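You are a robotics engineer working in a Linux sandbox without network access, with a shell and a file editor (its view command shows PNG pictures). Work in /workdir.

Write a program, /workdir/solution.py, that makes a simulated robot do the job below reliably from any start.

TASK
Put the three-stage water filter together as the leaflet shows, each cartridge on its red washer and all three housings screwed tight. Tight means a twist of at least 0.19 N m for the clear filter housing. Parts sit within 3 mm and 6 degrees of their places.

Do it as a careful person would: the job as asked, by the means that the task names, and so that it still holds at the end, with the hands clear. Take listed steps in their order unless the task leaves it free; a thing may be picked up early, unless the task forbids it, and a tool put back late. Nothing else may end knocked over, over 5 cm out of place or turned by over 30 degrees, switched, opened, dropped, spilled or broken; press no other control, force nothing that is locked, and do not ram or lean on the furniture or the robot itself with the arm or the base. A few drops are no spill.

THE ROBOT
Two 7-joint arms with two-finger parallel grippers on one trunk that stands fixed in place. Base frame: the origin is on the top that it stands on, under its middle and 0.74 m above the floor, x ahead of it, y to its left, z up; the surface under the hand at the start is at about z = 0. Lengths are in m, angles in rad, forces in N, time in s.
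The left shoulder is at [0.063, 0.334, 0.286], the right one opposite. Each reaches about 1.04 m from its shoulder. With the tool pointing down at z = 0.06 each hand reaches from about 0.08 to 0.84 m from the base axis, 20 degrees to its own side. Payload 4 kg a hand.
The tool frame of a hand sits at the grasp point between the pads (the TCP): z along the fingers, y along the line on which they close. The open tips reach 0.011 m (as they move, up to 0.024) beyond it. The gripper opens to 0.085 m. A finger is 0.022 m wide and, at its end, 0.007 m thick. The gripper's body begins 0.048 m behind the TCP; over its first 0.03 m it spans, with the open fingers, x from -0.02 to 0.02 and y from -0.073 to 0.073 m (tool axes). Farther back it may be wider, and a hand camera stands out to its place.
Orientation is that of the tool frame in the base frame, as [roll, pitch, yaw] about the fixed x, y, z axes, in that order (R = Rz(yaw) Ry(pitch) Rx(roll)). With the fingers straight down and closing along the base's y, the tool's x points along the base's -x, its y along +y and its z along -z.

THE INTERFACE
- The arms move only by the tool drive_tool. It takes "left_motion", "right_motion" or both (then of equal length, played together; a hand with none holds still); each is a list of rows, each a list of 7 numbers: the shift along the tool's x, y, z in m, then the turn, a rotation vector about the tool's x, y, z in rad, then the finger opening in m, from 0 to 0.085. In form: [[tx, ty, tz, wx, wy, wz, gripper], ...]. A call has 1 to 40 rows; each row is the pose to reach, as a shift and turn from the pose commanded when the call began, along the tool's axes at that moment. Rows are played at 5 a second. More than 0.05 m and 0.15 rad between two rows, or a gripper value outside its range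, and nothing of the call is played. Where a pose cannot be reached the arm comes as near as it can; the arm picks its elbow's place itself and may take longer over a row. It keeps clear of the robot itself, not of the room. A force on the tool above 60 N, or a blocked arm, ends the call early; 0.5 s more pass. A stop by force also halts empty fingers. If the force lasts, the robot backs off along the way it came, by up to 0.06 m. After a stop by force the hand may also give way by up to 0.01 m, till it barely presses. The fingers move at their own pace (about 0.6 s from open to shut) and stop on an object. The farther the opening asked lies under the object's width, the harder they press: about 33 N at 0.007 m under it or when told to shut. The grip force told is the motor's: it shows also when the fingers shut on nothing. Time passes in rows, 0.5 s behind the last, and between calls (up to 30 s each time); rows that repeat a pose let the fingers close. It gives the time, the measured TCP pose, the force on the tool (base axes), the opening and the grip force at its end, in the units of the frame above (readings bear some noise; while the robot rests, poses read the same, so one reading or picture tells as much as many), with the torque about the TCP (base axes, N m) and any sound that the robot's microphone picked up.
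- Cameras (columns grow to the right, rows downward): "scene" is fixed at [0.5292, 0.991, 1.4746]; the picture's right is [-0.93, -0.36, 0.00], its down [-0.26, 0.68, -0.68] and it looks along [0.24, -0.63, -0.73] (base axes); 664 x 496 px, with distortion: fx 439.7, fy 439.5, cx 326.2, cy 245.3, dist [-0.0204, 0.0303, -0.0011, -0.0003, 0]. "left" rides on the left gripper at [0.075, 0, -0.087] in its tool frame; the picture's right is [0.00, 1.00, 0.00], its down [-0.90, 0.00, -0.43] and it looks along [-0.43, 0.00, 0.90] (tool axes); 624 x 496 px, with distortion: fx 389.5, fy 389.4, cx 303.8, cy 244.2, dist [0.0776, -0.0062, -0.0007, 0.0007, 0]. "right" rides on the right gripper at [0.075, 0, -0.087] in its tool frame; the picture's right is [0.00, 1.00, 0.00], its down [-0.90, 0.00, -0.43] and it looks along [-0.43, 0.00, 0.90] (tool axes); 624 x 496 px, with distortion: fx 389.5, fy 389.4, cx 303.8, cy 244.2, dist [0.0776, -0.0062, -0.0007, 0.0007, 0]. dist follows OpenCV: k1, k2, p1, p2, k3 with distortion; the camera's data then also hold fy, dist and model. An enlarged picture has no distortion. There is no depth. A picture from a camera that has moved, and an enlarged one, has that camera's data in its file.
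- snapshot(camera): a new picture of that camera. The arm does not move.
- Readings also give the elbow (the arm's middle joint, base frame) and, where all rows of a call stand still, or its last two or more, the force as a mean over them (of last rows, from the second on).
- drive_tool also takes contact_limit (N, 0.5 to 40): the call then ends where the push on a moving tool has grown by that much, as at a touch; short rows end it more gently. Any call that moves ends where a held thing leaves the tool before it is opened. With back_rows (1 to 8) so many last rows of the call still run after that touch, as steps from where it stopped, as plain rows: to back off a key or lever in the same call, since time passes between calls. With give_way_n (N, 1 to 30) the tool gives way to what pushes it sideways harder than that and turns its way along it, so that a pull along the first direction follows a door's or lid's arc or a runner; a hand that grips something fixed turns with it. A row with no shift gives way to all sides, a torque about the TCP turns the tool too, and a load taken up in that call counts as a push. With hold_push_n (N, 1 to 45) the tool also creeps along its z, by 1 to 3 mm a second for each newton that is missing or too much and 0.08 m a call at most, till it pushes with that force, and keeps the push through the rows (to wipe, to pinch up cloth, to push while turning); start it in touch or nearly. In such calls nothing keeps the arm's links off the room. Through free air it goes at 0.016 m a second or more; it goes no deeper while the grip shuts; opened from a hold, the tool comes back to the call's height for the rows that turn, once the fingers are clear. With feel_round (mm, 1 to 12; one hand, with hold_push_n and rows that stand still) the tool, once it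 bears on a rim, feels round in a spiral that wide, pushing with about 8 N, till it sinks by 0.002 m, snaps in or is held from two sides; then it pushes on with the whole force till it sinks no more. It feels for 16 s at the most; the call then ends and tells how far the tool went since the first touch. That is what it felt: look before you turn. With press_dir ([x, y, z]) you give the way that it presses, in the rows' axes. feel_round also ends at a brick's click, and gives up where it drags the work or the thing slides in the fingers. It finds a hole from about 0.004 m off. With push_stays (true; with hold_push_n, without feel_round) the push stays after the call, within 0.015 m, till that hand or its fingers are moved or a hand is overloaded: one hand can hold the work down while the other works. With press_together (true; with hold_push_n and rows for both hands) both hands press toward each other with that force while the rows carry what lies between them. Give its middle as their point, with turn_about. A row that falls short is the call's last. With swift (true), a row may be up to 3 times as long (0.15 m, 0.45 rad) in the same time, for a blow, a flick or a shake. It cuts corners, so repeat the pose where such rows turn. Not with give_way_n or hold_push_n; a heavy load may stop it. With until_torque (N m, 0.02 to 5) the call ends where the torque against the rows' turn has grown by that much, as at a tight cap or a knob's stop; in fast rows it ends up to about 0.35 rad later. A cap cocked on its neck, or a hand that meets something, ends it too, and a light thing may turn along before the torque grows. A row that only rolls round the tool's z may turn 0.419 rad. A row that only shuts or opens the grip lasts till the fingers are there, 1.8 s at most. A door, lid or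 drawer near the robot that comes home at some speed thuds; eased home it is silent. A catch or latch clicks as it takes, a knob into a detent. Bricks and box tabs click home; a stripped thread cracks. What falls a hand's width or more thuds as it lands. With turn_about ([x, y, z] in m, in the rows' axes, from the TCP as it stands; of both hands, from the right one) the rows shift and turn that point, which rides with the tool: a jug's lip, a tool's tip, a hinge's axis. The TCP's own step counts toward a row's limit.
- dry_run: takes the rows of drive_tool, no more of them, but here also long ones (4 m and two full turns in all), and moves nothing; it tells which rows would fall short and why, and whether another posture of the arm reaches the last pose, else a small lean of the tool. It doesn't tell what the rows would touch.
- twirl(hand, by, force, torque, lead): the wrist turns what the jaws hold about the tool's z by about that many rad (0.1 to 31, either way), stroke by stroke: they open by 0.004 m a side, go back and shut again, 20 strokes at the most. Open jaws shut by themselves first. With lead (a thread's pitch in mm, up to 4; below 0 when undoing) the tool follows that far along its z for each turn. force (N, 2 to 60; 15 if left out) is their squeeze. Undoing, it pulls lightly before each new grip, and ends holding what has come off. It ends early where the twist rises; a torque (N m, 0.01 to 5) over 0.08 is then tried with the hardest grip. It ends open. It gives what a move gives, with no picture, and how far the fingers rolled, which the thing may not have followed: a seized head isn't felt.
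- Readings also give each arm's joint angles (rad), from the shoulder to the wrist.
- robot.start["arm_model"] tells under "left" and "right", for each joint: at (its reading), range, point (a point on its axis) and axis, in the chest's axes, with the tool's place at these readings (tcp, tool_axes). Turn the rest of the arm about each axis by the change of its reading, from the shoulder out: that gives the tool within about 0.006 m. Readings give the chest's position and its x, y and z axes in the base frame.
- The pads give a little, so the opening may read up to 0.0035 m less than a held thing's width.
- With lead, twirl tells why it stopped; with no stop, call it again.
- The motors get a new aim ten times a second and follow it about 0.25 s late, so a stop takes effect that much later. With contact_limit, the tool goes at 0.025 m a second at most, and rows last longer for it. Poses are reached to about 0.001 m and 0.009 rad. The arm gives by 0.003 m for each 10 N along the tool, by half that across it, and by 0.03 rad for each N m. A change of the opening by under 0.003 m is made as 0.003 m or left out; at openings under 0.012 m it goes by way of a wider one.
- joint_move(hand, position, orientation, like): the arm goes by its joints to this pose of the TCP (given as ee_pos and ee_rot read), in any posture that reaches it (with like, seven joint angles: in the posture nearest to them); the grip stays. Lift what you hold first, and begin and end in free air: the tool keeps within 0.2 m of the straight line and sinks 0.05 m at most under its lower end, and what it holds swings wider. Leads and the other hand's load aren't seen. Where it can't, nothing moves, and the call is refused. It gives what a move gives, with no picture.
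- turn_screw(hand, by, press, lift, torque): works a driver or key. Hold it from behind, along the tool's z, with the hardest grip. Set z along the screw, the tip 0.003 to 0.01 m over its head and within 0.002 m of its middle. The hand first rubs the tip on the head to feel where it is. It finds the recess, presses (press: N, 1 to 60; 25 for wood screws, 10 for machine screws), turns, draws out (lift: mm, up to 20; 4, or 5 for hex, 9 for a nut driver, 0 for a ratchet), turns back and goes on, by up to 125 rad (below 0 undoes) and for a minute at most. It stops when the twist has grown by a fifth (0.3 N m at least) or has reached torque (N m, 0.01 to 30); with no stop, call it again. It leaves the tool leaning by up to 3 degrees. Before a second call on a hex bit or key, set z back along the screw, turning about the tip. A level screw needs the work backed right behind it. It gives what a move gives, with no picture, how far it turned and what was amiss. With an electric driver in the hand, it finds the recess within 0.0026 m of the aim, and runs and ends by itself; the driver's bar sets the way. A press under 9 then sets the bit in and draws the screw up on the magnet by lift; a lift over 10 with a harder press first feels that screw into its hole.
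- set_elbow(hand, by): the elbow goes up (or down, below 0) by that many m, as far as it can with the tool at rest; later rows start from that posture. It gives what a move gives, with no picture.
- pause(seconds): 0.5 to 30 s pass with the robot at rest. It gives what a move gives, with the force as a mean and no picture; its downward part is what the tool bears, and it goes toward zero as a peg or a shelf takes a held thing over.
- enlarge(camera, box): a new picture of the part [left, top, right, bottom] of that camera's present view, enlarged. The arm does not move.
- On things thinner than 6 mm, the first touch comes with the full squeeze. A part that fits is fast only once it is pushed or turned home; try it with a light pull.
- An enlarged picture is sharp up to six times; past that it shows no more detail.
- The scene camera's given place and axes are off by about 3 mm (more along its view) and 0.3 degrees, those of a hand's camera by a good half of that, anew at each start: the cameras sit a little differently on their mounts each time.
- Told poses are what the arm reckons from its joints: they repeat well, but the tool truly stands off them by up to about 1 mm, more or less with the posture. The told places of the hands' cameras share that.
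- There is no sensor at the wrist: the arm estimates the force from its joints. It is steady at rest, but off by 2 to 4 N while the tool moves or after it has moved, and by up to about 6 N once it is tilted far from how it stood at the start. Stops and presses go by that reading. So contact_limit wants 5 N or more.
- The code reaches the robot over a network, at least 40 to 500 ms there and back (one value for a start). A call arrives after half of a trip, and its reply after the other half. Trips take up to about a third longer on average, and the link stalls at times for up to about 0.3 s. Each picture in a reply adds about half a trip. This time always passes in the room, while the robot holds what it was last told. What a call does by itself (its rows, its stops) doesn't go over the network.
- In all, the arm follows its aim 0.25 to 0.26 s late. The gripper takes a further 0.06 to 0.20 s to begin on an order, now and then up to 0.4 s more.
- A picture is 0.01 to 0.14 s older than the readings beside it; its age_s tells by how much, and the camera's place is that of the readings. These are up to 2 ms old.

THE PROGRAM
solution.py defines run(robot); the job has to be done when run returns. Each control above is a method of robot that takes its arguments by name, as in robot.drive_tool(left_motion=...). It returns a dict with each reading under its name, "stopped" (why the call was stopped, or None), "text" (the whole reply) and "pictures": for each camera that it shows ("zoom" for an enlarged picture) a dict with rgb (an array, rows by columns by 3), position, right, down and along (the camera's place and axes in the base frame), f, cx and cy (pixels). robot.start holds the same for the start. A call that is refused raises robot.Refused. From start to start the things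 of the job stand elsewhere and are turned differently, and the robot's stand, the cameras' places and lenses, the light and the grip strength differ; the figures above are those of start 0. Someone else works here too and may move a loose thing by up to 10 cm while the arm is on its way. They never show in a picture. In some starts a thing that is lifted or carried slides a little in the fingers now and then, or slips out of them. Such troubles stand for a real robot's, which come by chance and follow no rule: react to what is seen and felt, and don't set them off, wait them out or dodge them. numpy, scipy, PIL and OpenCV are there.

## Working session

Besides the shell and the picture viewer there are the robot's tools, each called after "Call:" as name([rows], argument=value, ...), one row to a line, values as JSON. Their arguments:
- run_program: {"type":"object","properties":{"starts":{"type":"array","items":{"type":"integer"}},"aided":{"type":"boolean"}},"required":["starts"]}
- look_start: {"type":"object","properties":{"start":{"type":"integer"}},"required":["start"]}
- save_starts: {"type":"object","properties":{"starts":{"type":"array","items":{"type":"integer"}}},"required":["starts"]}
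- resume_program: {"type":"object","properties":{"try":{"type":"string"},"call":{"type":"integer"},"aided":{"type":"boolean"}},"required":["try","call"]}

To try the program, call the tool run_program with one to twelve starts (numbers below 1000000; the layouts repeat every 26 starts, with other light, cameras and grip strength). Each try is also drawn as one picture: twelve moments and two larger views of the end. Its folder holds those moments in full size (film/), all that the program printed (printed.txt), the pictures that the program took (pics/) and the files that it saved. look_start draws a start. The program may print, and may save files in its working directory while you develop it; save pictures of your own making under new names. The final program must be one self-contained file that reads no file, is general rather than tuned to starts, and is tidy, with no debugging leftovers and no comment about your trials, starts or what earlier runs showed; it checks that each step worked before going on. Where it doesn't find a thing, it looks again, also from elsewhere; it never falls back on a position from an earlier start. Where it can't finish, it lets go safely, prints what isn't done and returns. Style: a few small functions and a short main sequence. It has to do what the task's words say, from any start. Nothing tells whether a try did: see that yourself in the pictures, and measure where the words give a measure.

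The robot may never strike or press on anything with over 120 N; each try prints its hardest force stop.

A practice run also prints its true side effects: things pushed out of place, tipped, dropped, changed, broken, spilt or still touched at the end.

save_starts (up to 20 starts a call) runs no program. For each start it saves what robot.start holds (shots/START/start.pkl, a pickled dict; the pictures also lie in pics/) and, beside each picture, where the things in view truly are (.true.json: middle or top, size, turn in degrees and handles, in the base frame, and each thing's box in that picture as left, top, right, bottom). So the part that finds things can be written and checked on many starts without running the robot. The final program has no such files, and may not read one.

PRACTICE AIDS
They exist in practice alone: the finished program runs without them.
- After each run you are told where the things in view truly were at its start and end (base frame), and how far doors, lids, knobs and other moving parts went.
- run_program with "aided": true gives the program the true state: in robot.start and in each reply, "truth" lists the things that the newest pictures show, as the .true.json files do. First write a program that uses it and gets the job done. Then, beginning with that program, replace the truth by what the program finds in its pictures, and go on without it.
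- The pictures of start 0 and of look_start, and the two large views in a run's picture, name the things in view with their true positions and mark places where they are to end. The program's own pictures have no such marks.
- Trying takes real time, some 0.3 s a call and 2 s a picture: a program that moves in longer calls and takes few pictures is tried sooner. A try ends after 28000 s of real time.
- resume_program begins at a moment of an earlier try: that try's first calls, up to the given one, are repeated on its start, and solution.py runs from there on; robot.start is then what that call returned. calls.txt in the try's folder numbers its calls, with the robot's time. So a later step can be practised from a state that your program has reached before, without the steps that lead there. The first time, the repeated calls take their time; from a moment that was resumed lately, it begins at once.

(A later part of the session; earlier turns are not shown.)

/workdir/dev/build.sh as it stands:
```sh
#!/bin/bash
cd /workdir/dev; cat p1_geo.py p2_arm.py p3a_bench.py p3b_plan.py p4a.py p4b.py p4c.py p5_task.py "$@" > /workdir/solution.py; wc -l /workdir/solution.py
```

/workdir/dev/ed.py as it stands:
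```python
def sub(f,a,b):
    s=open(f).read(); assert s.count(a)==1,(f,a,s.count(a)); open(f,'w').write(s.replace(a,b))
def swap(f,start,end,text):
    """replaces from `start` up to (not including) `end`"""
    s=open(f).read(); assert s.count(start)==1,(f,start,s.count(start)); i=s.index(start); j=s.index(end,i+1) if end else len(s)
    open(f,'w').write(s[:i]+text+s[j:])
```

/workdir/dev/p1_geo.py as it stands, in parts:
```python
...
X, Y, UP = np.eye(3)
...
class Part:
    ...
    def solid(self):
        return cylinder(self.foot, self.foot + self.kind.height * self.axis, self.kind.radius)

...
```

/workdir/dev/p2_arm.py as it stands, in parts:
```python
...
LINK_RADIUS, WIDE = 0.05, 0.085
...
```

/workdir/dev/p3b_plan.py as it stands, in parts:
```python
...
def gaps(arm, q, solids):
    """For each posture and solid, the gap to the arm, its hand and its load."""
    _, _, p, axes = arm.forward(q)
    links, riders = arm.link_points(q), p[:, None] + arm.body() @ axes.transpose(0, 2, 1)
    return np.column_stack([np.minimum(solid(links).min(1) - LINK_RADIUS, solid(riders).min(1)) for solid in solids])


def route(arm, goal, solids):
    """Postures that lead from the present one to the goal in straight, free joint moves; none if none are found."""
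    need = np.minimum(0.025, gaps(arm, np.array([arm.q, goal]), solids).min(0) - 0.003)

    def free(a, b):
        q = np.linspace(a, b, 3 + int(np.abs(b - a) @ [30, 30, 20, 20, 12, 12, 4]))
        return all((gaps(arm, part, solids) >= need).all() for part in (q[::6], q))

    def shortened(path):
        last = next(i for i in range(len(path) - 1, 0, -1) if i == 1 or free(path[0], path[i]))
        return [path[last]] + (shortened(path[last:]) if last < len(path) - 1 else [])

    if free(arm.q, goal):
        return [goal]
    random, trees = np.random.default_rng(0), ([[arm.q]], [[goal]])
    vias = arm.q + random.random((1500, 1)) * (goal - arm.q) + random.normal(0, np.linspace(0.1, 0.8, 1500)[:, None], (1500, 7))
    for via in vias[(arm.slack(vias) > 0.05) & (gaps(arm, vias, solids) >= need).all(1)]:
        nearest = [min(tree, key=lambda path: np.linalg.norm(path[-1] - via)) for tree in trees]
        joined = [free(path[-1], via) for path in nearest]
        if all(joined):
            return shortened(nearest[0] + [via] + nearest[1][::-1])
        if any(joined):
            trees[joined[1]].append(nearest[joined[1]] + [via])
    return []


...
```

```bash
cd /workdir/dev; cat p4a.py p4b.py p4c.py
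```

```text
# ---------------------------------------------------------------- seeing

BRIGHT, RED, BLUE = np.eye(3)  # log brightness and two log colour ratios, whose steps do not depend on the light
CLEAR, FAIR, FAINT = 0.55, 0.45, 0.25  # scores, from a model that surely shows down to one that hardly does
# Each probe of a model is a point on an edge, the way out across it, the step in colour there and the thing's thickness.
Model = namedtuple("Model", "probes round gain")
Sighting = namedtuple("Sighting", "score origin axes")


class Camera:
    """A hand's camera: its lens, and where it sits in the tool's axes."""

    def __init__(self, picture, p, axes):
        lens = np.array([[picture["f"], 0, picture["cx"]], [0, picture.get("fy", picture["f"]), picture["cy"]], [0, 0, 1]])
        self.eye = (picture["position"] - p) @ axes
        self.matrix = lens @ [picture["right"], picture["down"], picture["along"]] @ axes
        self.maps = cv2.initUndistortRectifyMap(lens, np.array(picture.get("dist", np.zeros(5))), None, lens,
                                                picture["rgb"].shape[1::-1], cv2.CV_32FC1)

    def calibrate(self, views):
        """Corrects the camera's place by where the wide open fingers show."""
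        fingers = View(self, np.mean([view.rgb for view in views], 0), np.zeros(3), np.eye(3))
        self.eye = self.eye - refine([fingers], FINGERS, np.zeros(3), np.eye(3), 0.005 * np.eye(3)).origin


class View:
    """A picture taken with the tool at (p, axes); given their opening, the fingers are blanked out."""

    def __init__(self, camera, rgb, p, axes, opening=None):
        self.camera, self.rgb, self.p, self.axes, self.opening = camera, rgb, p, axes, opening
        logs = np.log(cv2.GaussianBlur(np.float32(rgb), (0, 0), 0.8) + 10)
        channels = logs @ np.float32([[1 / 3, 1, -1], [1 / 3, -2, 0], [1 / 3, 1, 1]])
        self.image = cv2.remap(channels, *camera.maps, cv2.INTER_LINEAR, borderValue=[np.nan] * 3)
        for side in (-1, 1) if opening else ():
            self.blank(p + finger_points(opening) * [1, side, 1] @ axes.T)

    def fresh(self):
        return View(self.camera, self.rgb, self.p, self.axes, self.opening)

    @property
    def eye(self):
        return self.p + self.axes @ self.camera.eye

    def pixels(self, points):
        image = (points - self.eye) @ (self.axes @ self.camera.matrix.T)
        return np.float32(image[..., :2] / np.maximum(image[..., 2:], 1e-3))

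    def colours(self, points):
        """The colours at rows of points; NaN where they are not in the picture."""
        return cv2.remap(self.image, self.pixels(points), None, cv2.INTER_LINEAR, borderValue=[np.nan] * 3)

    def blank(self, points):
        """Takes a convex thing out of the picture."""
        cv2.fillConvexPoly(self.image, cv2.convexHull(np.int32(self.pixels(points).clip(-3e4, 3e4).round())), [np.nan] * 3)


def arc(radius, z, way, step, span=(0, 180), count=10, thick=1.0):
    """Probes on a circle, over a span of degrees from the side that faces the camera; `way` is (outward, upward)."""
    a = np.radians(np.linspace(*span, 2 * count + 1)[1::2])
    outward = np.column_stack([np.cos(a), np.sin(a), 0 * a])
    return np.hstack([radius * outward + z * UP, way[0] * outward + way[1] * UP, np.tile([*step, thick], (count, 1))])


def line(a, b, way, step, count=4, thick=1.0):
    return np.hstack([np.linspace(a, b, 2 * count + 1)[1::2], np.tile([*way, *step, thick], (count, 1))])


def flank(radius, low, high, step, count=4, thick=1.0):
    """Probes on the outline of a cylinder's side."""
    return line([0.2 * radius, radius, low], [0.2 * radius, radius, high], Y, step, count, thick)


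def mirrored(round, *probes, gain=1.0):
    half = np.vstack(probes)
    return Model(np.vstack([half, half * [1, -1, 1, 1, -1, 1, 1, 1, 1, 1]]), round, gain)


def cartridge_model(side, lying):
    """A cartridge whose side differs from its white caps by this step."""
    pale = 2 * BRIGHT - 5 * BLUE
    bands = [arc(r, z, (-up, up), side, (0, 75), 3 if lying else 6, 0.004)
             for r, z, up in ((0.0193, 0.0066, -1), (0.02, 0.0918, 1)) if side.any()]
    if lying:
        ends = [arc(0.0195, z, (0, up), pale, count=6, thick=0.004) for z, up in ((0, -1), (0.1, 1))]
        return mirrored(True, flank(0.0194, 0.01, 0.09, pale + side, 8), *ends, *bands)
    hole = [arc(0.00645, 0.0984, (-1, 0), 3 * BRIGHT, span, count) for span, count in (((0, 100), 12), ((100, 180), 6))]
    return mirrored(True, *hole, arc(0.0199, 0.0984, (1, 0.5), pale, (90, 180), 8), flank(0.0194, 0.01, 0.07, pale + side, 6),
                    *(bands or [arc(0.02, 0, (1, -1), pale, (0, 75), 6, 0.002)]))


TINT, PAPER = 7 * BLUE - 2 * BRIGHT, 3 * BRIGHT - 8 * BLUE
SIDES = {WHITE: 0 * BLUE, BLACK: -4 * BRIGHT, ORANGE: -2 * BLUE - 2 * BRIGHT}
UPRIGHT = {
    WASHER: mirrored(True, arc(0.0202, 0.0005, (1, 0), 2 * RED, (0, 90), 8), arc(0.0202, 0.003, (1, 0), 2 * RED, (90, 180), 8),
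                     arc(0.006, 0.003, (-1, 0), 2 * RED, count=3)),
    HOUSING: mirrored(True, arc(0.028, 0.002, (1, -1), TINT, (0, 90), 8, 0.002), arc(0.0272, 0.0116, (-1, 1), 7 * BLUE, (0, 70), 5, 0.002),
                      arc(0.028, 0.0815, (0.3, -2), 7 * BLUE, (0, 75), 12), arc(0.0275, 0.1135, (-0.3, 2), 7 * BLUE, (0, 75), 12),
                      flank(0.0276, 0.084, 0.112, TINT, 4, 0.002), arc(0.0277, 0.1135, (1, 0.5), TINT, (80, 180), 12, 0.002), gain=1.5),
    SOCKET: mirrored(True, arc(0.0235, 0.001, (1, 0), 2 * BLUE, (0, 90), 6, 0.003), arc(0.0225, 0.0102, (1, 0), 2 * BLUE, (90, 180), 6, 0.003),
                     arc(0.0063, 0.0117, (1, 0), -2 * BLUE, (0, 90), 3), arc(0.0063, 0.0272, (1, 0), -2 * BLUE, (90, 180), 3)),
    **{kind: cartridge_model(side, False) for kind, side in SIDES.items()}}
LYING = {
    WASHER: UPRIGHT[WASHER],
    HOUSING: mirrored(True, *[arc(0.028, z, (0, up), 7 * BLUE, span, count, 0.004)
                              for z, up in ((0.002, -1), (0.0116, 1)) for span, count in (((0, 90), 8), ((90, 180), 3))],
                      flank(0.028, 0.003, 0.011, 7 * BLUE, 2, 0.003), flank(0.027, 0.02, 0.08, -4 * BRIGHT, 6, 0.002),
                      flank(0.0276, 0.084, 0.112, TINT, 4, 0.002), arc(0.024, 0.12, (0.5, 1), -3 * BRIGHT, count=4, thick=0.003), gain=1.3),
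    **{kind: cartridge_model(side, True) for kind, side in SIDES.items()}}
FIXTURES = {
    "base": mirrored(False, line([-0.15, 0.055, 0.037], [0.15, 0.055, 0.037], Y, PAPER, 8),
                     *[line([x, 0, 0.037], [x, 0.045, 0.037], np.sign(x) * X, PAPER, 5) for x in (-0.16, 0.16)],
                     *[arc(0.0235, 0.046, (1, 0), -3 * BRIGHT, count=4) + np.append(x, np.zeros(9)) for x in SOCKETS]),
    "leaflet": mirrored(False, line([0.096, 0, 0], [0.096, 0.21, 0], X, PAPER, 6), line([0.096, 0.21, 0], [0.023, 0.21, 0.13], Y, PAPER, 8))}
FINGERS = mirrored(False, line([0.011, 0.0435, 0.0087], [0.011, 0.0485, 0.0087], X + UP / 2, -2 * BRIGHT),
                   line([0.007, 0.0425, 0.0112], [-0.007, 0.0425, 0.0112], -Y, -2 * BRIGHT),
                   line([-0.0106, 0.0425, 0.005], [-0.0106, 0.0425, -0.022], -Y, -2 * BRIGHT))


def match(views, model, origins, axes, reach):
    """For each pose, how well the model's edges show there (up to about 1), judged from `reach` on either side of them."""
    point, way, step, thick = np.split(model.probes, [3, 6, 9], axis=1)
    pairs, count = np.vstack([point - way * np.minimum(reach, thick), point + way * reach]), len(point)
    total, seen = np.zeros((2, len(origins)))
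    for view in views:
        middles = origins + axes @ point.mean(0)
        inside = np.flatnonzero((np.abs(view.pixels(middles) - view.image.shape[1::-1] * np.array(0.5)) < 380).all(1))
        for rows in np.array_split(inside, 1 + len(inside) // 2000) if len(inside) else ():
            frames = axes[rows]
            if model.round:
                across = unit(np.cross(frames[:, :, 2], view.eye - origins[rows]))
                frames = np.stack([np.cross(across, frames[:, :, 2]), across, frames[:, :, 2]], 2)
            colours = view.colours(origins[rows, None] + pairs @ frames.transpose(0, 2, 1))
            steps = np.tanh(np.einsum("npc,pc->np", colours[:, :count] - colours[:, count:], np.float32(step)))
            total[rows] += np.nansum(steps, 1)
            seen[rows] += np.isfinite(steps).sum(1)
    return model.gain * total / (0.8 * seen + 0.2 * count * np.sqrt(len(views)))


def refine(views, model, origin, axes, shifts, turns=(), pivot=0 * UP):
    """The best pose near a guess. `shifts` and `turns` (about a point of the model) are the ways in which it may be off."""
    ways = np.array([[*way, 0, 0, 0] for way in shifts] + [[0, 0, 0, *way] for way in turns])
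    finest = 0.003 * min(np.linalg.norm(view.eye - origin - axes @ pivot) for view in views)
    coarsest = max(0.6 * np.abs(ways[:, :3]).max(), finest)

    def poses(amounts):
        change = amounts @ ways
        turned = Rotation.from_rotvec(change[:, 3:]).as_matrix() @ axes
        return origin + change[:, :3] + (axes - turned) @ pivot, turned

    random, mean, spread = np.random.default_rng(0), np.zeros(len(ways)), np.eye(len(ways)) / 3
    for reach in [*np.geomspace(coarsest, finest, 6), finest, finest, finest]:
        amounts = random.multivariate_normal(mean, spread, 100 * len(ways))
        best = amounts[np.argsort(0.03 * (amounts ** 2).sum(1) - match(views, model, *poses(amounts), reach))[:10 * len(ways)]]
        mean, spread = best.mean(0), 1.5 * np.cov(best.T) + 0.15 * spread
    origins, turned = poses(mean[None])
    return Sighting(match(views, model, origins, turned, 2 * finest)[0], origins[0], turned[0])


def search(views, model, places, attitudes, spacing, count):
    """The best few distinct poses among all these places and attitudes."""
    scores = np.array([match(views, model, places, np.tile(axes, (len(places), 1, 1)), 0.8 * spacing) for axes in attitudes])
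    best, found = scores.max(0), []
    for _ in range(count):
        i = best.argmax()
        found.append((places[i], attitudes[scores[:, i].argmax()]))
        best[np.linalg.norm(places - places[i], axis=1) < 0.03] = -1
    return found


def grid(spacing, z, centre=(0.45, 0), reach=(0.45, 0.9)):
    x, y = np.meshgrid(*[np.arange(c - r, c + r, spacing) for c, r in zip(centre, reach)])
    return np.column_stack([x.ravel(), y.ravel(), np.full(x.size, z)])


def find_fixture(views, name, known=None):
    """The (x, y, yaw) of the base or the leaflet; it is looked for near its known pose, if there is one."""
    places, yaws = (grid(0.018, 0), YAWS) if known is None else (grid(0.018, 0, known[:2], (0.15, 0.15)), known[2] + YAWS[:7] - YAWS[3])
    starts = search(views, FIXTURES[name], places, turn(UP, np.append(yaws, yaws + YAWS[1] / 2)), 0.018, 6)
    best = max((refine(views, FIXTURES[name], *start, 0.018 * LEVEL, [0.1 * UP]) for start in starts), key=lambda seen: seen.score)
    if best.score < FAINT:
        raise Trouble(f"the {name} is not in sight")
    return np.append(best.origin[:2], heading(best.axes[:, 0]))


def examine(views, part, shifts, turns=(), pivot=None):
    """A part's best pose near its supposed one; the turns are about its middle, or so far over its foot."""
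    pivot = part.kind.height / 2 if pivot is None else pivot
    seen = refine(views, (LYING if part.lying else UPRIGHT)[part.kind], part.foot, leaning(part.axis), shifts, turns, pivot * UP)
    return Part(part.kind, seen.origin, seen.axes[:, 2], seen.score)


def at_rest(views, kind, place, shift):
    return examine(views, Part(kind, np.append(place[:2], kind.rest)), shift * LEVEL)


def anyhow(views, part, shift):
    """A part's pose near a guess: at rest on its tray, or lying as high and steep as supposed, unless it shows clearly better otherwise."""
    angle = shift / max(part.kind.height / 2, 0.03)
    free = examine(views, part, shift * np.eye(3), angle * leaning(part.axis).T[:2])
    plain = examine(views, part, shift * LEVEL, [angle * UP]) if part.lying else at_rest(views, part.kind, free.foot, shift)
    return plain if plain.score > (0.97 if part.lying and len(views) > 2 else 0.85) * free.score else free


def colour_fits(views, part):
    """Whether a cartridge has the right step in colour from its cap to its side."""
    steps = [np.full(3, np.nan)]
    for view in views:
        side = np.cross(np.cross(part.axis, unit(view.eye - part.middle)), part.axis)
        if np.linalg.norm(side) > 0.2:
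            cap, wall = view.colours(part.foot + np.array([[[0.0965, 0.019], [0.065, 0.02]]]) @ [part.axis, unit(side)])[0]
            steps.append(wall - cap)
    bright, _, blue = np.ma.median(np.ma.masked_invalid(steps), 0).filled(0)
    return part.kind not in SIDES or part.kind is (ORANGE if blue < -0.4 else BLACK if bright < -0.8 else WHITE)


def fallen_guesses(views, last):
    """Poses in which a part may have come down, near where it was last known to be."""
    kind, guesses = last.kind, [last]
    if kind is WASHER:
        heights, attitudes = (0.002, BASE_TOP, WASHER.seat + 0.008), [np.eye(3)]
    else:
        heights, attitudes = [kind.radius + 0.006], turn(UP, np.radians(np.arange(0, 360, 10))) @ turn(Y, np.pi / 2)
    for z in heights:
        for foot, axes in search(views, LYING[kind], grid(0.007, z, last.foot[:2], (0.35, 0.35)), attitudes, 0.007, 5):
            guess = Part(kind, foot, axes[:, 2])
            backward = kind in SIDES and (guess.middle - last.foot) @ guess.axis < 0
            guesses.append(Part(kind, foot + kind.height * guess.axis, -guess.axis) if backward else guess)
    return guesses


def find_part(views, kind, known):
    """The part of this kind that shows best: standing on its tray or else fallen near one of the known ones."""
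    places = search(views, UPRIGHT[kind], grid(0.005, kind.rest), [np.eye(3)], 0.005, 5)
    seen = [at_rest(views, kind, place, 0.005) for place, _ in places]
    if all(part.score < CLEAR or not colour_fits(views, part) for part in seen):
        seen += [anyhow(views, guess, 0.01) for last in known for guess in fallen_guesses(views, last)]
    seen = [part for part in seen if part.score > (FAINT if part.at_rest else FAIR)
            and colour_fits(views, part) and clearance(part.middle, REAR) > 0]
    if not seen:
        raise Trouble(f"a {kind.name} is not in sight")
    return max(seen, key=lambda part: part.score)


def read_bench(views, bench):
    """Finds the base, the leaflet and all loose parts; each is taken out of the pictures once it is found."""
    def blank(*things):
        for view, points in product(views, things):
            view.blank(points)

    views = [view.fresh() for view in views]
    bench.base, bench.leaflet = find_fixture(views, "base", bench.base), find_fixture(views, "leaflet", bench.leaflet)
    blank(placed(bench.leaflet, LEAFLET), *[bench.seated(*step).points(0.003) for step in bench.fitted])
    seen = {last: anyhow(views, last, 0.01) for last in bench.loose}
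    loose = [part for part in seen.values() if part.score > CLEAR]
    blank(*[part.points(0.003) for part in loose])
    wanted = Counter(step[0] for step in STEPS if step not in bench.fitted) - Counter(part.kind for part in loose)
    for kind in wanted.elements():
        if kind is HOUSING:
            blank(placed(bench.base, 1.03 * PLATE))
        loose.append(find_part(views, kind, [last for last in seen if last.kind is kind and seen[last] not in loose]))
        blank(loose[-1].points(0.003))
    bench.loose, bench.homes = loose, bench.homes or [replace(part) for part in loose]


def confirm(view, bench, part, tolerance):
    """Checks that a part shows on the base where it is supposed to, and corrects the base's place by it."""
    seen = examine([view], part, 0.006 * LEVEL)
    if seen.score < FAINT or np.linalg.norm(seen.foot - part.foot) > tolerance:
        raise Trouble(f"the {part.kind.name} is not in its place")
    bench.base[:2] += (seen.foot - part.foot)[:2]
```

```bash
cd /workdir/dev; cat p5_task.py
```

```text
# ---------------------------------------------------------------- the job

ATTEMPTS = 6
NUDGE, TIGHT = 0.05, 0.3  # rad, N m; the twist asked for is 0.19 N m
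LOOKOUTS = [(0.42, 0.15), (0.42, -0.15), (0.3, 0), (0.55, 0.2), (0.55, -0.2), (0.4, 0.4), (0.4, -0.4), (0.4, 0.6), (0.4, -0.6)]


def unexplored(arms, bench):
    """What the arms keep out of till the table has been looked at: all that is low, or far to one side."""
    solids = REAR + [block([[0, 0, 1, 0.28]])]
    for arm in arms:
        in_use = (arm.link_points(arm.q) @ arm.outward).max() + 0.08
        past_base = 0 if bench.base is None else 0.5 + bench.base[1] * arm.outward[1]
        solids += beyond(max(0.355, in_use, past_base) * arm.outward, arm.outward)
    return solids


def look_round(arms, bench, place):
    """Pictures of the table from high over a place, with the wrist turned to four sides."""
    arm, solids, views = arms[int(place[1] < 0)], bench.solids() if bench.homes else unexplored(arms, bench), []
    stance = best_stance(arm, [(np.array([max(place[0], 0.25), place[1], 0.39]), downward(0))], solids, arm.q)
    if stance:
        rolls = np.sort((stance.q[6] + YAWS[::6] + np.pi) % (2 * np.pi) - np.pi).clip(-2.9, 2.9)[::1 if arm.q[6] < 0 else -1]
        postures = np.column_stack([np.tile(stance.q[:6], (4, 1)), rolls])
    if not stance or gaps(arm, postures, solids).min() < 0.005:
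        raise Trouble("there is no room to look from")
    make_room(arm, [stance.q], solids)
    arm.grip(WIDE)
    for q in postures:
        travel(arm, q, solids)
        views.append(arm.look())
    arm.camera.calibrate(views)
    return views


def survey(arms, bench):
    """Looks over the middle of the table and past both ends of the base, and from more places while something is missing."""
    views, first = [], LOOKOUTS[:2] if abs(arms[0].p[1]) < abs(arms[1].p[1]) else LOOKOUTS[1::-1]
    for places in [first] + [[place] for place in LOOKOUTS[2:]]:
        try:
            for place in places:
                views += look_round(arms, bench, place)
            bench.base = find_fixture(views, "base", bench.base)
            for end in placed(bench.base, np.outer([-0.3, 0.3], X))[:, :2]:
                if all(np.linalg.norm(view.p[:2] - end) > 0.2 for view in views):
                    with suppress(Trouble):
                        views += look_round(arms, bench, end)
            return read_bench(views, bench)
        except Trouble as trouble:
            print(f"Looking again: {trouble}.")
    raise Trouble("not all parts are found")


def glide(arm, p, axes=None):
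    stopped = arm.slide(p, axes)
    if stopped:
        raise Trouble(f"the {arm.side} hand was stopped ({stopped})")


def lower(arm, p):
    """Lowers the hand till it is there or touches something; gives the height that it fell short by."""
    arm.slide(p, step=0.004, contact_limit=8)
    return arm.p[2] - p[2]


def approach(bench, plan):
    """Brings the open hand just over the part; gives the pose for gripping it, or None if it lies otherwise than planned."""
    arm, part, kind = plan.arm, plan.part, plan.part.kind
    planned, views = replace(part), []
    make_room(arm, [plan.pick.q, plan.put.q], bench.solids())
    arm.grip(2 * kind.radius + kind.play)
    travel(arm, plan.pick.q, bench.solids())
    for shift in (0.01, 0.005):
        views.append(arm.look())
        seen = anyhow(views, part, shift)
        if seen.score > (FAIR if part.lying else FAINT):
            part.foot, part.axis = seen.foot, seen.axis
        elif not part.lying:
            raise Trouble(f"the {kind.name} is no longer where it was")
        if np.linalg.norm(part.middle - planned.middle) > 0.012 or part.axis @ planned.axis < 0.98 or planned.at_rest > part.at_rest:
            return None
        p, axes = planned.carry(plan.pick.p, plan.pick.axes, part)
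        rise = part.points()[:, 2].max() + 0.012 - (p + finger_points(arm.opening) @ axes.T)[:, 2].min()
        glide(arm, p + rise * UP, axes)
    return p


def pick(arm, bench, part, p):
    kind = part.kind
    short = lower(arm, p)
    if short > (0.003 if part.at_rest or kind is WASHER else 0.008):
        tips = [arm.p + arm.axes @ [0, side * (arm.opening / 2 + 0.005), tip_reach(arm.opening)] for side in (-1, 1)]
        bench.bumps += [cylinder(tip * [1, 1, 0], tip + 0.005 * UP, 0.008) for tip in tips]
        raise Trouble(f"the fingers do not get round the {kind.name}")
    if short > 0.001 and not part.at_rest:
        glide(arm, arm.p + 0.002 * UP)
    arm.grip(2 * kind.radius - 0.012)
    if not arm.holds(kind):
        raise Trouble(f"the fingers missed the {kind.name}")
    arm.hold(part)


def gauge(arm, view):
    """Measures how far the held part has slid and swung in the fingers."""
    held, kind = arm.held(), arm.load.kind
    if kind is WASHER:
        seen = examine([view], held, [0.005 * UP])
    else:
        shifts, swing = [0.012 * UP, 0.004 * np.cross(arm.axes[:, 1], UP)], [0.06 * arm.axes[:, 1]]
        seen = examine([view], replace(held, foot=held.foot - 0.004 * UP), shifts, swing, -arm.load.foot @ arm.load.axis)
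    if seen.score > (FAINT if kind is WASHER else FAIR):
        arm.hold(seen)


def put(arm, part, target):
    """Sets the held part down, feeling for the way in if it catches on something, and lets go."""
    def caught(margin=0.0):
        return arm.holds(kind) and arm.held().middle[2] > target.middle[2] + snag + margin

    kind = part.kind
    snag = kind.snag if target.foot[2] > BASE_TOP else 0.009
    p, axes = arm.held().carry(arm.p, arm.axes, target)
    for rise in (kind.entry, kind.entry - 0.003):
        glide(arm, p + rise * UP, axes)
    lower(arm, p - 0.005 * UP)
    if caught():
        gauge(arm, arm.look())
    if caught():
        arm.drive([[0] * 6 + [arm.opening]] * 3, hold_push_n=10, feel_round=4, press_dir=(-UP @ arm.axes).tolist())
    if caught(0.004) or not arm.holds(kind):
        raise Trouble(f"the {kind.name} does not go into its place")
    arm.grip(2 * kind.radius + kind.play)
    arm.load, part.foot, part.axis = None, target.foot, target.axis
    glide(arm, arm.p + 0.09 * UP)


def deliver(bench, plan, stage):
    """Takes the held part to a stage, or with none to its target; if that fails, it goes back to where it came from."""
    arm, part, kind = plan.arm, plan.part, plan.part.kind
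    try:
        glide(arm, arm.p + LIFT * UP)
        travel(arm, plan.put.q, bench.solids(part))
        if stage is not None:
            glide(arm, plan.put.p + past_camera(kind, plan.put.axes)[-1], plan.put.axes)
        view = arm.look()
        gauge(arm, view)
        if stage is not None:
            confirm(view, bench, bench.stack(stage)[-1], 0.012)
        put(arm, part, plan.target if stage is None else bench.seated(kind, stage))
    except Trouble:
        if arm.holds(kind):
            arm.slide(arm.p + max(arm.forward(plan.put.q)[2][0, 2] - arm.p[2], 0) * UP)
            travel(arm, plan.pick.q, bench.solids(part))
            gauge(arm, arm.look())
            put(arm, part, part)
        elif arm.load:
            part.foot, part.axis = arm.held().foot, arm.held().axis
        raise


def fit(arms, bench, kind, stage):
    """Puts a part of this kind on a socket."""
    for _ in range(ATTEMPTS):
        seat = bench.seated(kind, stage)
        plan = plan_fit(arms, bench, seat)
        p = approach(bench, plan)
        if p is None:
            continue
        pick(plan.arm, bench, plan.part, p)
        deliver(bench, plan, stage if plan.target is seat else None)
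        if plan.target is seat:
            confirm(plan.arm.look(), bench, plan.part, 0.004)
            bench.loose.remove(plan.part)
            bench.fitted.append((kind, stage))
            bench.bumps.clear()
            return
    raise Trouble(f"the {kind.name} does not get to its socket")


def tighten(arm, down, sweep, least):
    """Nudges the housing on, by `least` and then till it resists; gives whether it did within the hand's sweep."""
    def nudge():
        arm.spin(NUDGE, down)
        return arm.twist

    unloaded, twists = np.mean([nudge() for _ in range(4)]), []
    arm.grip(2 * HOUSING.radius - 0.012)
    for angle in np.arange(NUDGE, sweep - 4 * NUDGE, NUDGE):
        twists.append(nudge() - unloaded)
        if angle > least and sum(twists[-4:]) > 4 * TIGHT:
            return True
    return False


def wind(arm, bench, stage, axes, sweep):
    """Screws the housing between the open fingers down, stroke by stroke; gives whether it came tight."""
    for _ in range(int(THREAD / sweep) + ATTEMPTS):
        rest = THREAD - bench.turned[stage]
        if rest > 0.5:
            arm.grip(2 * HOUSING.radius - 0.012)
            arm.spin(min(sweep, rest - 0.3), -axes[2], until_torque=0.6)
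        tight = rest <= 0.5 and tighten(arm, -axes[2], sweep, rest)
        arm.grip(STROKE_OPENING)
        angle = -Rotation.from_matrix(arm.axes @ axes.T).as_rotvec()[2]
        bench.turned[stage] += angle if rest > 0.5 else angle - 4 * NUDGE
        if tight:
            return True
        arm.spin(-angle, -axes[2])
    return False


def screw(arms, bench, stage):
    arm, sweep, stance = plan_strokes(arms, bench, bench.seated(HOUSING, stage))
    make_room(arm, [stance.q], bench.solids())
    arm.grip(STROKE_OPENING)
    travel(arm, stance.q, bench.solids())
    view = arm.look()
    for kind in (HOUSING, STEPS[3 + stage][0]):
        confirm(view, bench, bench.seated(kind, stage), 0.012)
    p = bench.seated(HOUSING, stage).grasp_place(downward(0), HOUSING.depth)
    glide(arm, p + 0.04 * UP, stance.axes)
    if lower(arm, p) > 0.003:
        raise Trouble("the fingers do not get round the housing")
    if not wind(arm, bench, stage, stance.axes, sweep):
        raise Trouble("the housing does not come tight")
    bench.tight.append(stage)
    glide(arm, arm.p + 0.07 * UP)


def withdraw(arms):
    """Lets go of what a hand still holds, once it stands on something, and raises both hands."""
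    for arm in arms:
        if arm.load and arm.holds(arm.load.kind):
            lower(arm, arm.p - arm.held().points()[:, 2].min() * UP)
        if arm.load or arm.width - arm.opening > 0.003:
            arm.grip(min(arm.opening + 0.03, WIDE))
        arm.load = None
        arm.slide(arm.p + max(0.33 - arm.p[2], 0) * UP)


def persist(step, arms, bench, *details):
    """Does a step; after any trouble the robot draws back, looks at the table anew and tries again."""
    for _ in range(ATTEMPTS - 1):
        try:
            return step(arms, bench, *details)
        except Trouble as trouble:
            print(f"Trying again: {trouble}.")
            withdraw(arms)
            survey(arms, bench)
    step(arms, bench, *details)


def run(robot):
    arms, bench = [Arm(robot, "left"), Arm(robot, "right")], Bench()
    arms[0].other, arms[1].other = arms[::-1]
    try:
        withdraw(arms)
        survey(arms, bench)
        for kind, stage in STEPS:
            persist(fit, arms, bench, kind, stage)
            if kind is HOUSING:
                persist(screw, arms, bench, stage)
        print("The filter is assembled.")
    except (Trouble, robot.Refused) as trouble:
        undone = [f"fitting the {kind.name} of stage {stage + 1}" for kind, stage in STEPS if (kind, stage) not in bench.fitted]
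        undone += [f"tightening stage {stage + 1}" for stage in range(3) if stage not in bench.tight]
        print(f"Giving up: {trouble}. Not done: {', '.join(undone)}.")
    withdraw(arms)
```

```bash
cd /workdir/dev; cat p1_geo.py; cat z5.py; cat z6.py; cat y6.py
```

```text
"""Assembles the three-stage water filter: washers, cartridges, then the housings, screwed tight."""
from collections import Counter, namedtuple
from contextlib import suppress
from copy import copy
from dataclasses import dataclass, field, replace
from itertools import chain, product

import cv2
import numpy as np
from scipy.spatial.transform import Rotation

X, Y, UP = np.eye(3)
LEVEL = np.array([X, Y])

# Sizes in m. A part sits on its socket with its foot at the height `seat`, and waits at `rest`. It clears all that is
# there `entry` higher up, and has caught on something if it stops more than `snag` short. It is gripped `depth` under its
# top and `pad` from the fingertips, which come down `play` wider.
Kind = namedtuple("Kind", "name radius height seat rest entry snag depth pad play", defaults=[0.0] * 6)
WASHER = Kind("washer", 0.020, 0.005, 0.052, 0.013, 0.035, 0.009, 0.0025, 0.004, 0.010)
WHITE, BLACK, ORANGE = (Kind(colour + " cartridge", 0.020, 0.100, 0.057, 0.004, 0.028, 0.005, 0.015, 0.015, 0.018)
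                        for colour in ("white", "black", "orange"))
HOUSING = Kind("housing", 0.028, 0.122, 0.049, 0.004, 0.123, 0.002, 0.015, 0.015, 0.018)
SOCKET = Kind("socket", 0.024, 0.032, 0.040)
SOCKETS = (-0.110, -0.025, 0.060)  # the stages, along the base from its middle toward the tap
BASE_TOP, PITCH, THREAD = 0.040, 0.003, 3 * 2 * np.pi
# The leaflet's steps, as (kind, stage)
STEPS = [(WASHER, 0), (WASHER, 1), (WASHER, 2), (WHITE, 0), (BLACK, 1), (ORANGE, 2), (HOUSING, 2), (HOUSING, 1), (HOUSING, 0)]


class Trouble(Exception):
    """A step did not work out."""


# ---------------------------------------------------------------- geometry

def unit(v):
    return v / np.linalg.norm(v, axis=-1, keepdims=True)


def turn(axis, angles):
    return Rotation.from_rotvec(np.multiply.outer(np.asarray(angles, float), axis)).as_matrix()


def leaning(axis, start=UP):
    """The least turn that takes the direction `start` to this axis."""
    return Rotation.align_vectors([axis], [start])[0].as_matrix()


def heading(v):
    return np.arctan2(v[1], v[0])


def downward(yaw, tilt=0.0):
    """Tool axes with the fingers down and the camera's side facing `yaw`; `tilt` leans the wrist to that side."""
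    return turn(UP, yaw) @ np.diag([1.0, -1.0, -1.0]) @ turn(Y, -tilt)


def circle(radius, z, count):
    a = np.arange(count) * 2 * np.pi / count
    return np.column_stack([radius * np.cos(a), radius * np.sin(a), np.full(count, z)])


def placed(pose, points):
    """Points of a thing that stands on the table at (x, y, yaw), in the robot's frame."""
    return points @ turn(UP, pose[2]).T + [pose[0], pose[1], 0]


def cylinder(a, b, radius):
    """A solid, given as its function of distance."""
    a, b = np.asarray(a, float), np.asarray(b, float)
    axis, half = unit(b - a), np.linalg.norm(b - a) / 2

    def distance(points):
        offset = points - (a + b) / 2
        along = offset @ axis
        side = np.sqrt(np.maximum((offset ** 2).sum(-1) - along ** 2, 0)) - radius
        end = np.abs(along) - half
        return np.hypot(np.maximum(side, 0), np.maximum(end, 0)) + np.minimum(np.maximum(side, end), 0)
    return distance


def block(faces, pose=(0, 0, 0)):
    """A convex solid from faces (outward normal, offset), standing at (x, y, yaw)."""
    faces = np.array(faces, float)
    normals = faces[:, :3] @ turn(UP, pose[2]).T
    return lambda points: ((points - [pose[0], pose[1], 0]) @ normals.T - faces[:, 3]).max(-1)


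def box(low, high, pose):
    return block(np.column_stack([np.vstack([np.eye(3), -np.eye(3)]), np.append(high, np.negative(low))]), pose)


def clearance(points, solids):
    return min(solid(points).min() for solid in solids)


def tip_reach(opening):
    """How far the fingertips stand beyond the TCP."""
    return 0.024 - 0.0575 + np.sqrt(0.0575 ** 2 - (opening / 2 - 0.006) ** 2)


def finger_points(opening):
    """Points on one finger and its links, in tool axes."""
    y, tip = opening / 2, tip_reach(opening)
    profile = [(0.011, y, tip), (0.011, y + 0.007, tip), (0.011, y + 0.013, tip - 0.008), (0.011, y + 0.013, tip - 0.022),
               (0.014, y + 0.014, tip - 0.035), (0.014, y + 0.033, tip - 0.042), (0.019, y, tip - 0.055),
               (0.012, y / 2 + 0.051, tip / 2 - 0.05), (0.012, 0.070, -0.065)]
    return np.array([(a * x, y, z) for x, y, z in profile for a in (-1, 0, 1)])


def hand_points(opening):
    """Points on the gripper and its camera, in tool axes."""
    half = np.vstack([finger_points(opening), [(x, 0.070, -0.083) for x in (-0.012, 0.012)],
                      [(x, 0.014, z) for x, z in ((0.05, -0.105), (0.064, -0.09), (0.089, -0.078), (0.1, -0.1))],
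                      [(x, y, -0.137) for x in (0.05, 0.08) for y in (0.016, 0.047)]])
    return np.vstack([half, half * [1, -1, 1], circle(0.038, -0.098, 10), circle(0.038, -0.14, 10)])


@dataclass(eq=False)
class Part:
    """A part's pose, and how well it showed there."""
    kind: Kind
    foot: np.ndarray
    axis: np.ndarray = field(default_factory=UP.copy)
    score: float = 0.0

    @property
    def middle(self):
        return self.foot + self.kind.height / 2 * self.axis

    @property
    def at_rest(self):
        return abs(self.foot[2] - self.kind.rest) < 1e-6

    @property
    def lying(self):
        return self.axis[2] < 0.7

    def solid(self):
        return cylinder(self.foot, self.foot + self.kind.height * self.axis, self.kind.radius)

    def points(self, margin=0.0):
        heights = np.linspace(-margin, self.kind.height + margin, 2 + int(self.kind.height / 0.05))
        return self.foot + np.vstack([circle(self.kind.radius + margin, z, 12) for z in heights]) @ leaning(self.axis).T

    def grasp_place(self, axes, depth):
        """Where the TCP is when the hand, turned to `axes`, grips it so far under its top."""
        return self.foot + (self.kind.height - depth) * self.axis - (tip_reach(2 * self.kind.radius) - self.kind.pad) * axes[:, 2]

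    def carry(self, p, axes, target):
        """Where the tool pose (p, axes) goes when it moves with this part to the target's pose."""
        rotation = leaning(target.axis, self.axis)
        return target.foot + rotation @ (p - self.foot), rotation @ axes
import re
S=open('y6.py').read()
S=S.replace("for n in map(int,sys.argv[1:]):",'''_mr=G['make_room']
def mr(arm,postures,solids):
    idle=arm.other;W=list(waiting_stances(arm,postures,solids));q0=idle.q
    _mr(arm,postures,solids)
    if B[0]:print('   room',arm.side,len(W),'moved' if idle.q is not q0 else 'stays',idle.p.round(2),(gaps(arm,postures,idle.solids(idle.q))*1e3).round().tolist(),arm.p.round(2),(gaps(idle,idle.q,arm.solids(arm.q))*1e3).round())
G['make_room']=mr
_tr=G['travel']
def tr(arm,goal,solids):
    try:_tr(arm,goal,solids)
    except Trouble as e:
        print('   FAIL',e,[f.name for f in traceback.extract_stack()][-2],(arm.q-goal).round(1),(gaps(arm,np.array([arm.q,goal]),arm.other.solids(arm.other.q))*1e3).round().tolist());raise
G['travel']=tr
G['ATTEMPTS']=2
for n in map(int,sys.argv[1:]):''')
exec(S)
from mock import *
import mock
from builtins import print
G=mock.__dict__;_r=G['route']
def r(arm,goal,solids):
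    x=_r(arm,goal,solids)
    if not x:
        g=gaps(arm,np.linspace(arm.q,goal,9),solids)
        print(n,arm.side,[f.name for f in traceback.extract_stack()][-4:-1],arm.q.round(2),goal.round(2),(g.min(1)*1e3).round(),g.argmin(1),len(solids),flush=True)
    return x
G['route']=r
for n in map(int,sys.argv[1:]):
    m=Mock(n);arms=[Arm(m,'left'),Arm(m,'right')];arms[0].other,arms[1].other=arms[::-1];b=Bench();withdraw(arms);survey(arms,b)
    if n==3:print(n,Mock(n).k['left'].q,arms[0].q,arms[1].q)
# toppled parts, end to end in the mock
from mock import *
import mock,os
from builtins import print
from f4 import cases
G=mock.__dict__
PL=[];_pf=G['plan_fit']
def pf(arms,b,seat):
    p=_pf(arms,b,seat);PL.append((('fit' if p.target is seat else 'lay' if p.target.lying else 'up')+p.arm.side[0],round(np.degrees(np.arccos(min(1,-p.put.axes[2,2])))),round(float(p.pick.cost),1),round(float(p.put.cost),1)));return p
G['plan_fit']=pf
LOW=[1];B=[None];_n=Arm.note
def note(s,r):
    x=_n(s,r)
    if B[0]: LOW[0]=min(LOW[0],min(t(s.link_points(s.q)[0]).min()-LINK_RADIUS for t in B[0].limits()+B[0].furniture()))
    return x
Arm.note=note
_jm=Mock.joint_move
def jm(s,hand,position,orientation,like):
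    a=s.k[hand];o=s.k['left' if hand=='right' else 'right'];a.width=s.w[hand]
    g=gaps(a,np.array(like),o.solids(o.q))[0]
    if g.min()<.018:raise s.Refused(f'{g.argmin()} {g.min()*1e3:.0f}')
    return _jm(s,hand,position,orientation,like)
Mock.joint_move=jm
for n in map(int,sys.argv[1:]):
    B[0]=None
    for m,arms,b,p,seat,k in cases(n):
        if os.environ.get('KS') and str(k) not in os.environ['KS']:continue
        t=time.time();PL.clear();LOG.clear();info=(p.middle[:2],round(np.degrees(heading(p.axis))));LOW[0]=1;B[0]=b;m.warn.clear()
        b.loose=[q for q in b.loose if q is p or q.kind is not HOUSING or p.kind is not HOUSING]
        try:persist(fit,arms,b,*STEPS[k]);res='OK'
        except Trouble as e:res="NO";LOG.append(" "*14+str(e));arms[0].load=arms[1].load=None
        print(n,k,res,*info,PL,[l[18:62].replace('arm does not get on','') for l in LOG if isinstance(l,str)],f'low {LOW[0]*1e3:.0f} {time.time()-t:.0f}s',len(m.warn) or '',flush=True)
        withdraw(arms);survey(arms,b)
```

```bash
cd /workdir/dev; cat z4.py; cat par.sh; cat y6s.py
```

```text
# normal flow: nearest approach of links to the wall limit (upper block), and plan costs
from mock import *
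import mock
from builtins import print
G=mock.__dict__;LOW=[];_jm=Mock.joint_move;_dt=Mock.drive_tool;C=[];_pf=G['plan_fit']
def pf(*a):
    p=_pf(*a);C.append(p.pick.cost+p.put.cost);return p
G['plan_fit']=pf
def rec(s,a,q0):
    b=s.bench;h,o=(np.mean([x.foot for x in b.homes if (x.kind is HOUSING)==f],0)*[1,1,0] for f in(True,False));row=unit(o-h)
    L=a.link_points(np.linspace(q0,a.q,8)).reshape(-1,3);L=L[(L[:,0]>.2)&(L[:,2]>.35)]
    if len(L):LOW.append(round(((L-o)@row).max()*1e3))
def jm(s,hand,**k):
    a=s.k[hand];q0=a.q;r=_jm(s,hand,**k);rec(s,a,q0);return r
def dt(s,**k):
    a=s.k['left' if k.get('left_motion') else 'right'];q0=a.q;r=_dt(s,**k);rec(s,a,q0);return r
Mock.joint_move=jm;Mock.drive_tool=dt
for n in map(int,sys.argv[1:]):
    m=Mock(n);LOG.clear();LOW.clear();C.clear();run(m)
    print(n,'' if len(LOG)==2 else LOG[1:],f'{max(LOW)}/{sum(C):.1f}/{max(C):.1f}',flush=True)
#!/bin/bash
# par.sh script from to
export OMP_NUM_THREADS=1 OPENBLAS_NUM_THREADS=1
(python3 $1 $(seq $2 2 $3) > /tmp/a.txt 2>&1 & python3 $1 $(seq $(($2+1)) 2 $3) > /tmp/b.txt 2>&1; wait); sort -s -n -k1,1 /tmp/a.txt /tmp/b.txt
import sys,re,numpy as np
L=open(sys.argv[1]).read().splitlines()
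print(len(L),'cases; NO',sum(' NO ' in l for l in L),'troubles',sum(not re.search(r"\] \[\] low",l) for l in L),'lay',sum("'lay" in l for l in L),'steep',sum(bool(re.search(r"'up.', (7|8|9)\d",l)) for l in L),
 'putcost>4',sum(any(float(x)>4 for x in re.findall(r"'(?:up|lay).', \d+, [\d.]+, ([\d.]+)",l)) for l in L),'low<15',sum(int(re.search(r'low (-?\d+)',l)[1])<15 for l in L if 'low ' in l),'cpu',np.percentile([int(re.search(r'(\d+)s *\d*$',l)[1]) for l in L if 'low ' in l],[50,90,100]))
```

```bash
cd /workdir/dev; mkdir -p old/v30; cp p*.py old/v30/; python3 - <<'E'
from ed import *
sub('p3b_plan.py','''    need = np.minimum(0.025, gaps(arm, np.array([arm.q, goal]), solids).min(0) - 0.003)
''','''    upright = [solid(arm.shoulder + arm.lengths[0] * UP) - LINK_RADIUS for solid in solids]
    need = np.minimum(0.025, np.vstack([gaps(arm, np.array([arm.q, goal]), solids), np.maximum(upright, 0.008)]).min(0) - 0.003)
''')
E
./build.sh; time ./par.sh z6.py 0 25
```

```text
1107 /workdir/solution.py
3 left ['survey', 'look_round', 'travel'] [ 1.02  0.26  0.76  1.35 -0.18  1.59 -1.85] [-0.76 -0.32 -1.2   1.64 -0.29  1.61 -2.01] [45. 23. 23.  3.  8. 13. 28. 50. 80.] [5 5 5 5 4 4 4 4 4] 13
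3 [ 0.545  0.462 -0.172  1.076  0.079  1.609  2.444] [ 1.018  0.265  0.762  1.353 -0.181  1.595 -1.849] [-0.706 -0.154 -0.     1.732 -0.     1.564 -2.436]
4 left ['survey', 'look_round', 'travel'] [ 1.02  0.26  0.76  1.35 -0.18  1.59 -1.85] [-0.76 -0.31 -1.21  1.64 -0.29  1.61 -2.01] [45. 23. 23.  4.  8. 13. 28. 51. 80.] [5 5 5 5 4 4 4 4 4] 13
5 right ['survey', 'look_round', 'travel'] [ 1.02  0.26  0.76  1.35 -0.18  1.59 -1.85] [-0.98 -0.47 -1.28  1.58 -0.45  1.69 -1.9 ] [45. 23. 10. -2.  9. 25. 53. 85. 93.] [7 7 7 7 6 6 6 2 2] 13
6 left ['survey', 'look_round', 'travel'] [ 1.02  0.26  0.76  1.35 -0.18  1.59 -1.85] [-0.71 -0.32 -1.12  1.67 -0.29  1.62 -1.97] [45. 23. 23.  3.  8. 12. 26. 48. 77.] [5 5 5 5 4 4 4 4 4] 13
7 right ['survey', 'look_round', 'travel'] [ 1.02  0.26  0.76  1.35 -0.18  1.59 -1.85] [-0.78 -0.31 -1.23  1.63 -0.3   1.61 -2.02] [45. 23. 23.  4.  8. 14. 28. 52. 81.] [7 7 7 7 6 6 6 6 6] 13
10 left ['survey', 'look_round', 'travel'] [ 1.02  0.26  0.76  1.35 -0.18  1.59 -1.85] [-0.75 -0.32 -1.19  1.65 -0.29  1.61 -2.  ] [45. 23. 23.  3.  8. 13. 27. 50. 79.] [5 5 5 5 4 4 4 4 4] 13
11 left ['survey', 'look_round', 'travel'] [ 1.02  0.26  0.76  1.35 -0.18  1.59 -1.85] [-0.77 -0.31 -1.23  1.64 -0.3   1.61 -2.02] [45. 23. 23.  4.  8. 13. 28. 51. 81.] [5 5 5 5 4 4 4 4 4] 13
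13 left ['survey', 'look_round', 'travel'] [ 1.02  0.26  0.76  1.35 -0.18  1.6  -1.85] [-0.73 -0.32 -1.15  1.66 -0.29  1.62 -1.98] [45. 23. 24.  3.  8. 12. 27. 49. 78.] [5 5 5 5 4 4 4 4 4] 13
14 left ['survey', 'look_round', 'travel'] [ 1.02  0.26  0.76  1.35 -0.18  1.59 -1.85] [-0.78 -0.31 -1.23  1.63 -0.3   1.61 -2.02] [45. 23. 23.  4.  8. 14. 28. 52. 81.] [5 5 5 5 4 4 4 4 4] 13
15 left ['survey', 'look_round', 'travel'] [ 1.02  0.26  0.76  1.35 -0.18  1.59 -1.85] [-0.79 -0.31 -1.25  1.63 -0.3   1.61 -2.03] [45. 23. 23.  4.  8. 14. 29. 52. 82.] [5 5 5 5 4 4 4 4 4] 13
16 left ['survey', 'look_round', 'travel'] [ 1.02  0.26  0.76  1.35 -0.18  1.59 -1.85] [-0.8  -0.31 -1.27  1.62 -0.3   1.61 -2.04] [45. 23. 23.  4.  8. 14. 29. 53. 83.] [5 5 5 5 4 4 4 4 4] 13
18 right ['survey', 'look_round', 'travel'] [ 1.02  0.26  0.76  1.35 -0.18  1.6  -1.85] [-0.76 -0.31 -1.2   1.64 -0.29  1.61 -2.01] [45. 23. 23.  3.  8. 13. 27. 50. 80.] [7 7 7 7 6 6 6 6 6] 13
19 right ['survey', 'look_round', 'travel'] [ 1.02  0.26  0.76  1.35 -0.18  1.6  -1.85] [-0.85 -0.31 -1.35  1.6  -0.31  1.61 -2.07] [45. 22. 23.  4.  8. 15. 31. 56. 87.] [7 7 7 7 6 6 6 6 6] 13
20 left ['survey', 'look_round', 'travel'] [ 1.02  0.26  0.76  1.35 -0.18  1.59 -1.85] [-0.82 -0.31 -1.29  1.61 -0.3   1.61 -2.05] [45. 22. 23.  4.  8. 14. 30. 54. 84.] [5 5 5 5 4 4 4 4 4] 13
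21 right ['survey', 'look_round', 'travel'] [ 1.02  0.26  0.76  1.35 -0.18  1.59 -1.85] [-0.97 -0.47 -1.27  1.59 -0.45  1.69 -1.89] [45. 23. 10. -2.  8. 25. 52. 85. 92.] [7 7 7 7 6 6 6 2 2] 13
23 left ['survey', 'look_round', 'travel'] [ 1.02  0.26  0.76  1.35 -0.18  1.6  -1.85] [-0.72 -0.32 -1.13  1.66 -0.29  1.62 -1.97] [45. 23. 23.  3.  8. 12. 26. 49. 78.] [5 5 5 5 4 4 4 4 4] 13
24 left ['survey', 'look_round', 'travel'] [ 1.02  0.26  0.76  1.35 -0.18  1.59 -1.85] [-0.7  -0.32 -1.09  1.68 -0.28  1.62 -1.95] [45. 23. 23.  2.  7. 11. 25. 47. 76.] [5 5 5 5 4 4 4 4 4] 13
25 left ['survey', 'look_round', 'travel'] [ 1.02  0.26  0.76  1.35 -0.18  1.59 -1.85] [-0.76 -0.32 -1.2   1.64 -0.29  1.61 -2.01] [45. 23. 23.  4.  8. 13. 28. 50. 80.] [5 5 5 5 4 4 4 4 4] 13
real	0m8.717s
user	0m14.845s
sys	0m0.301s
```

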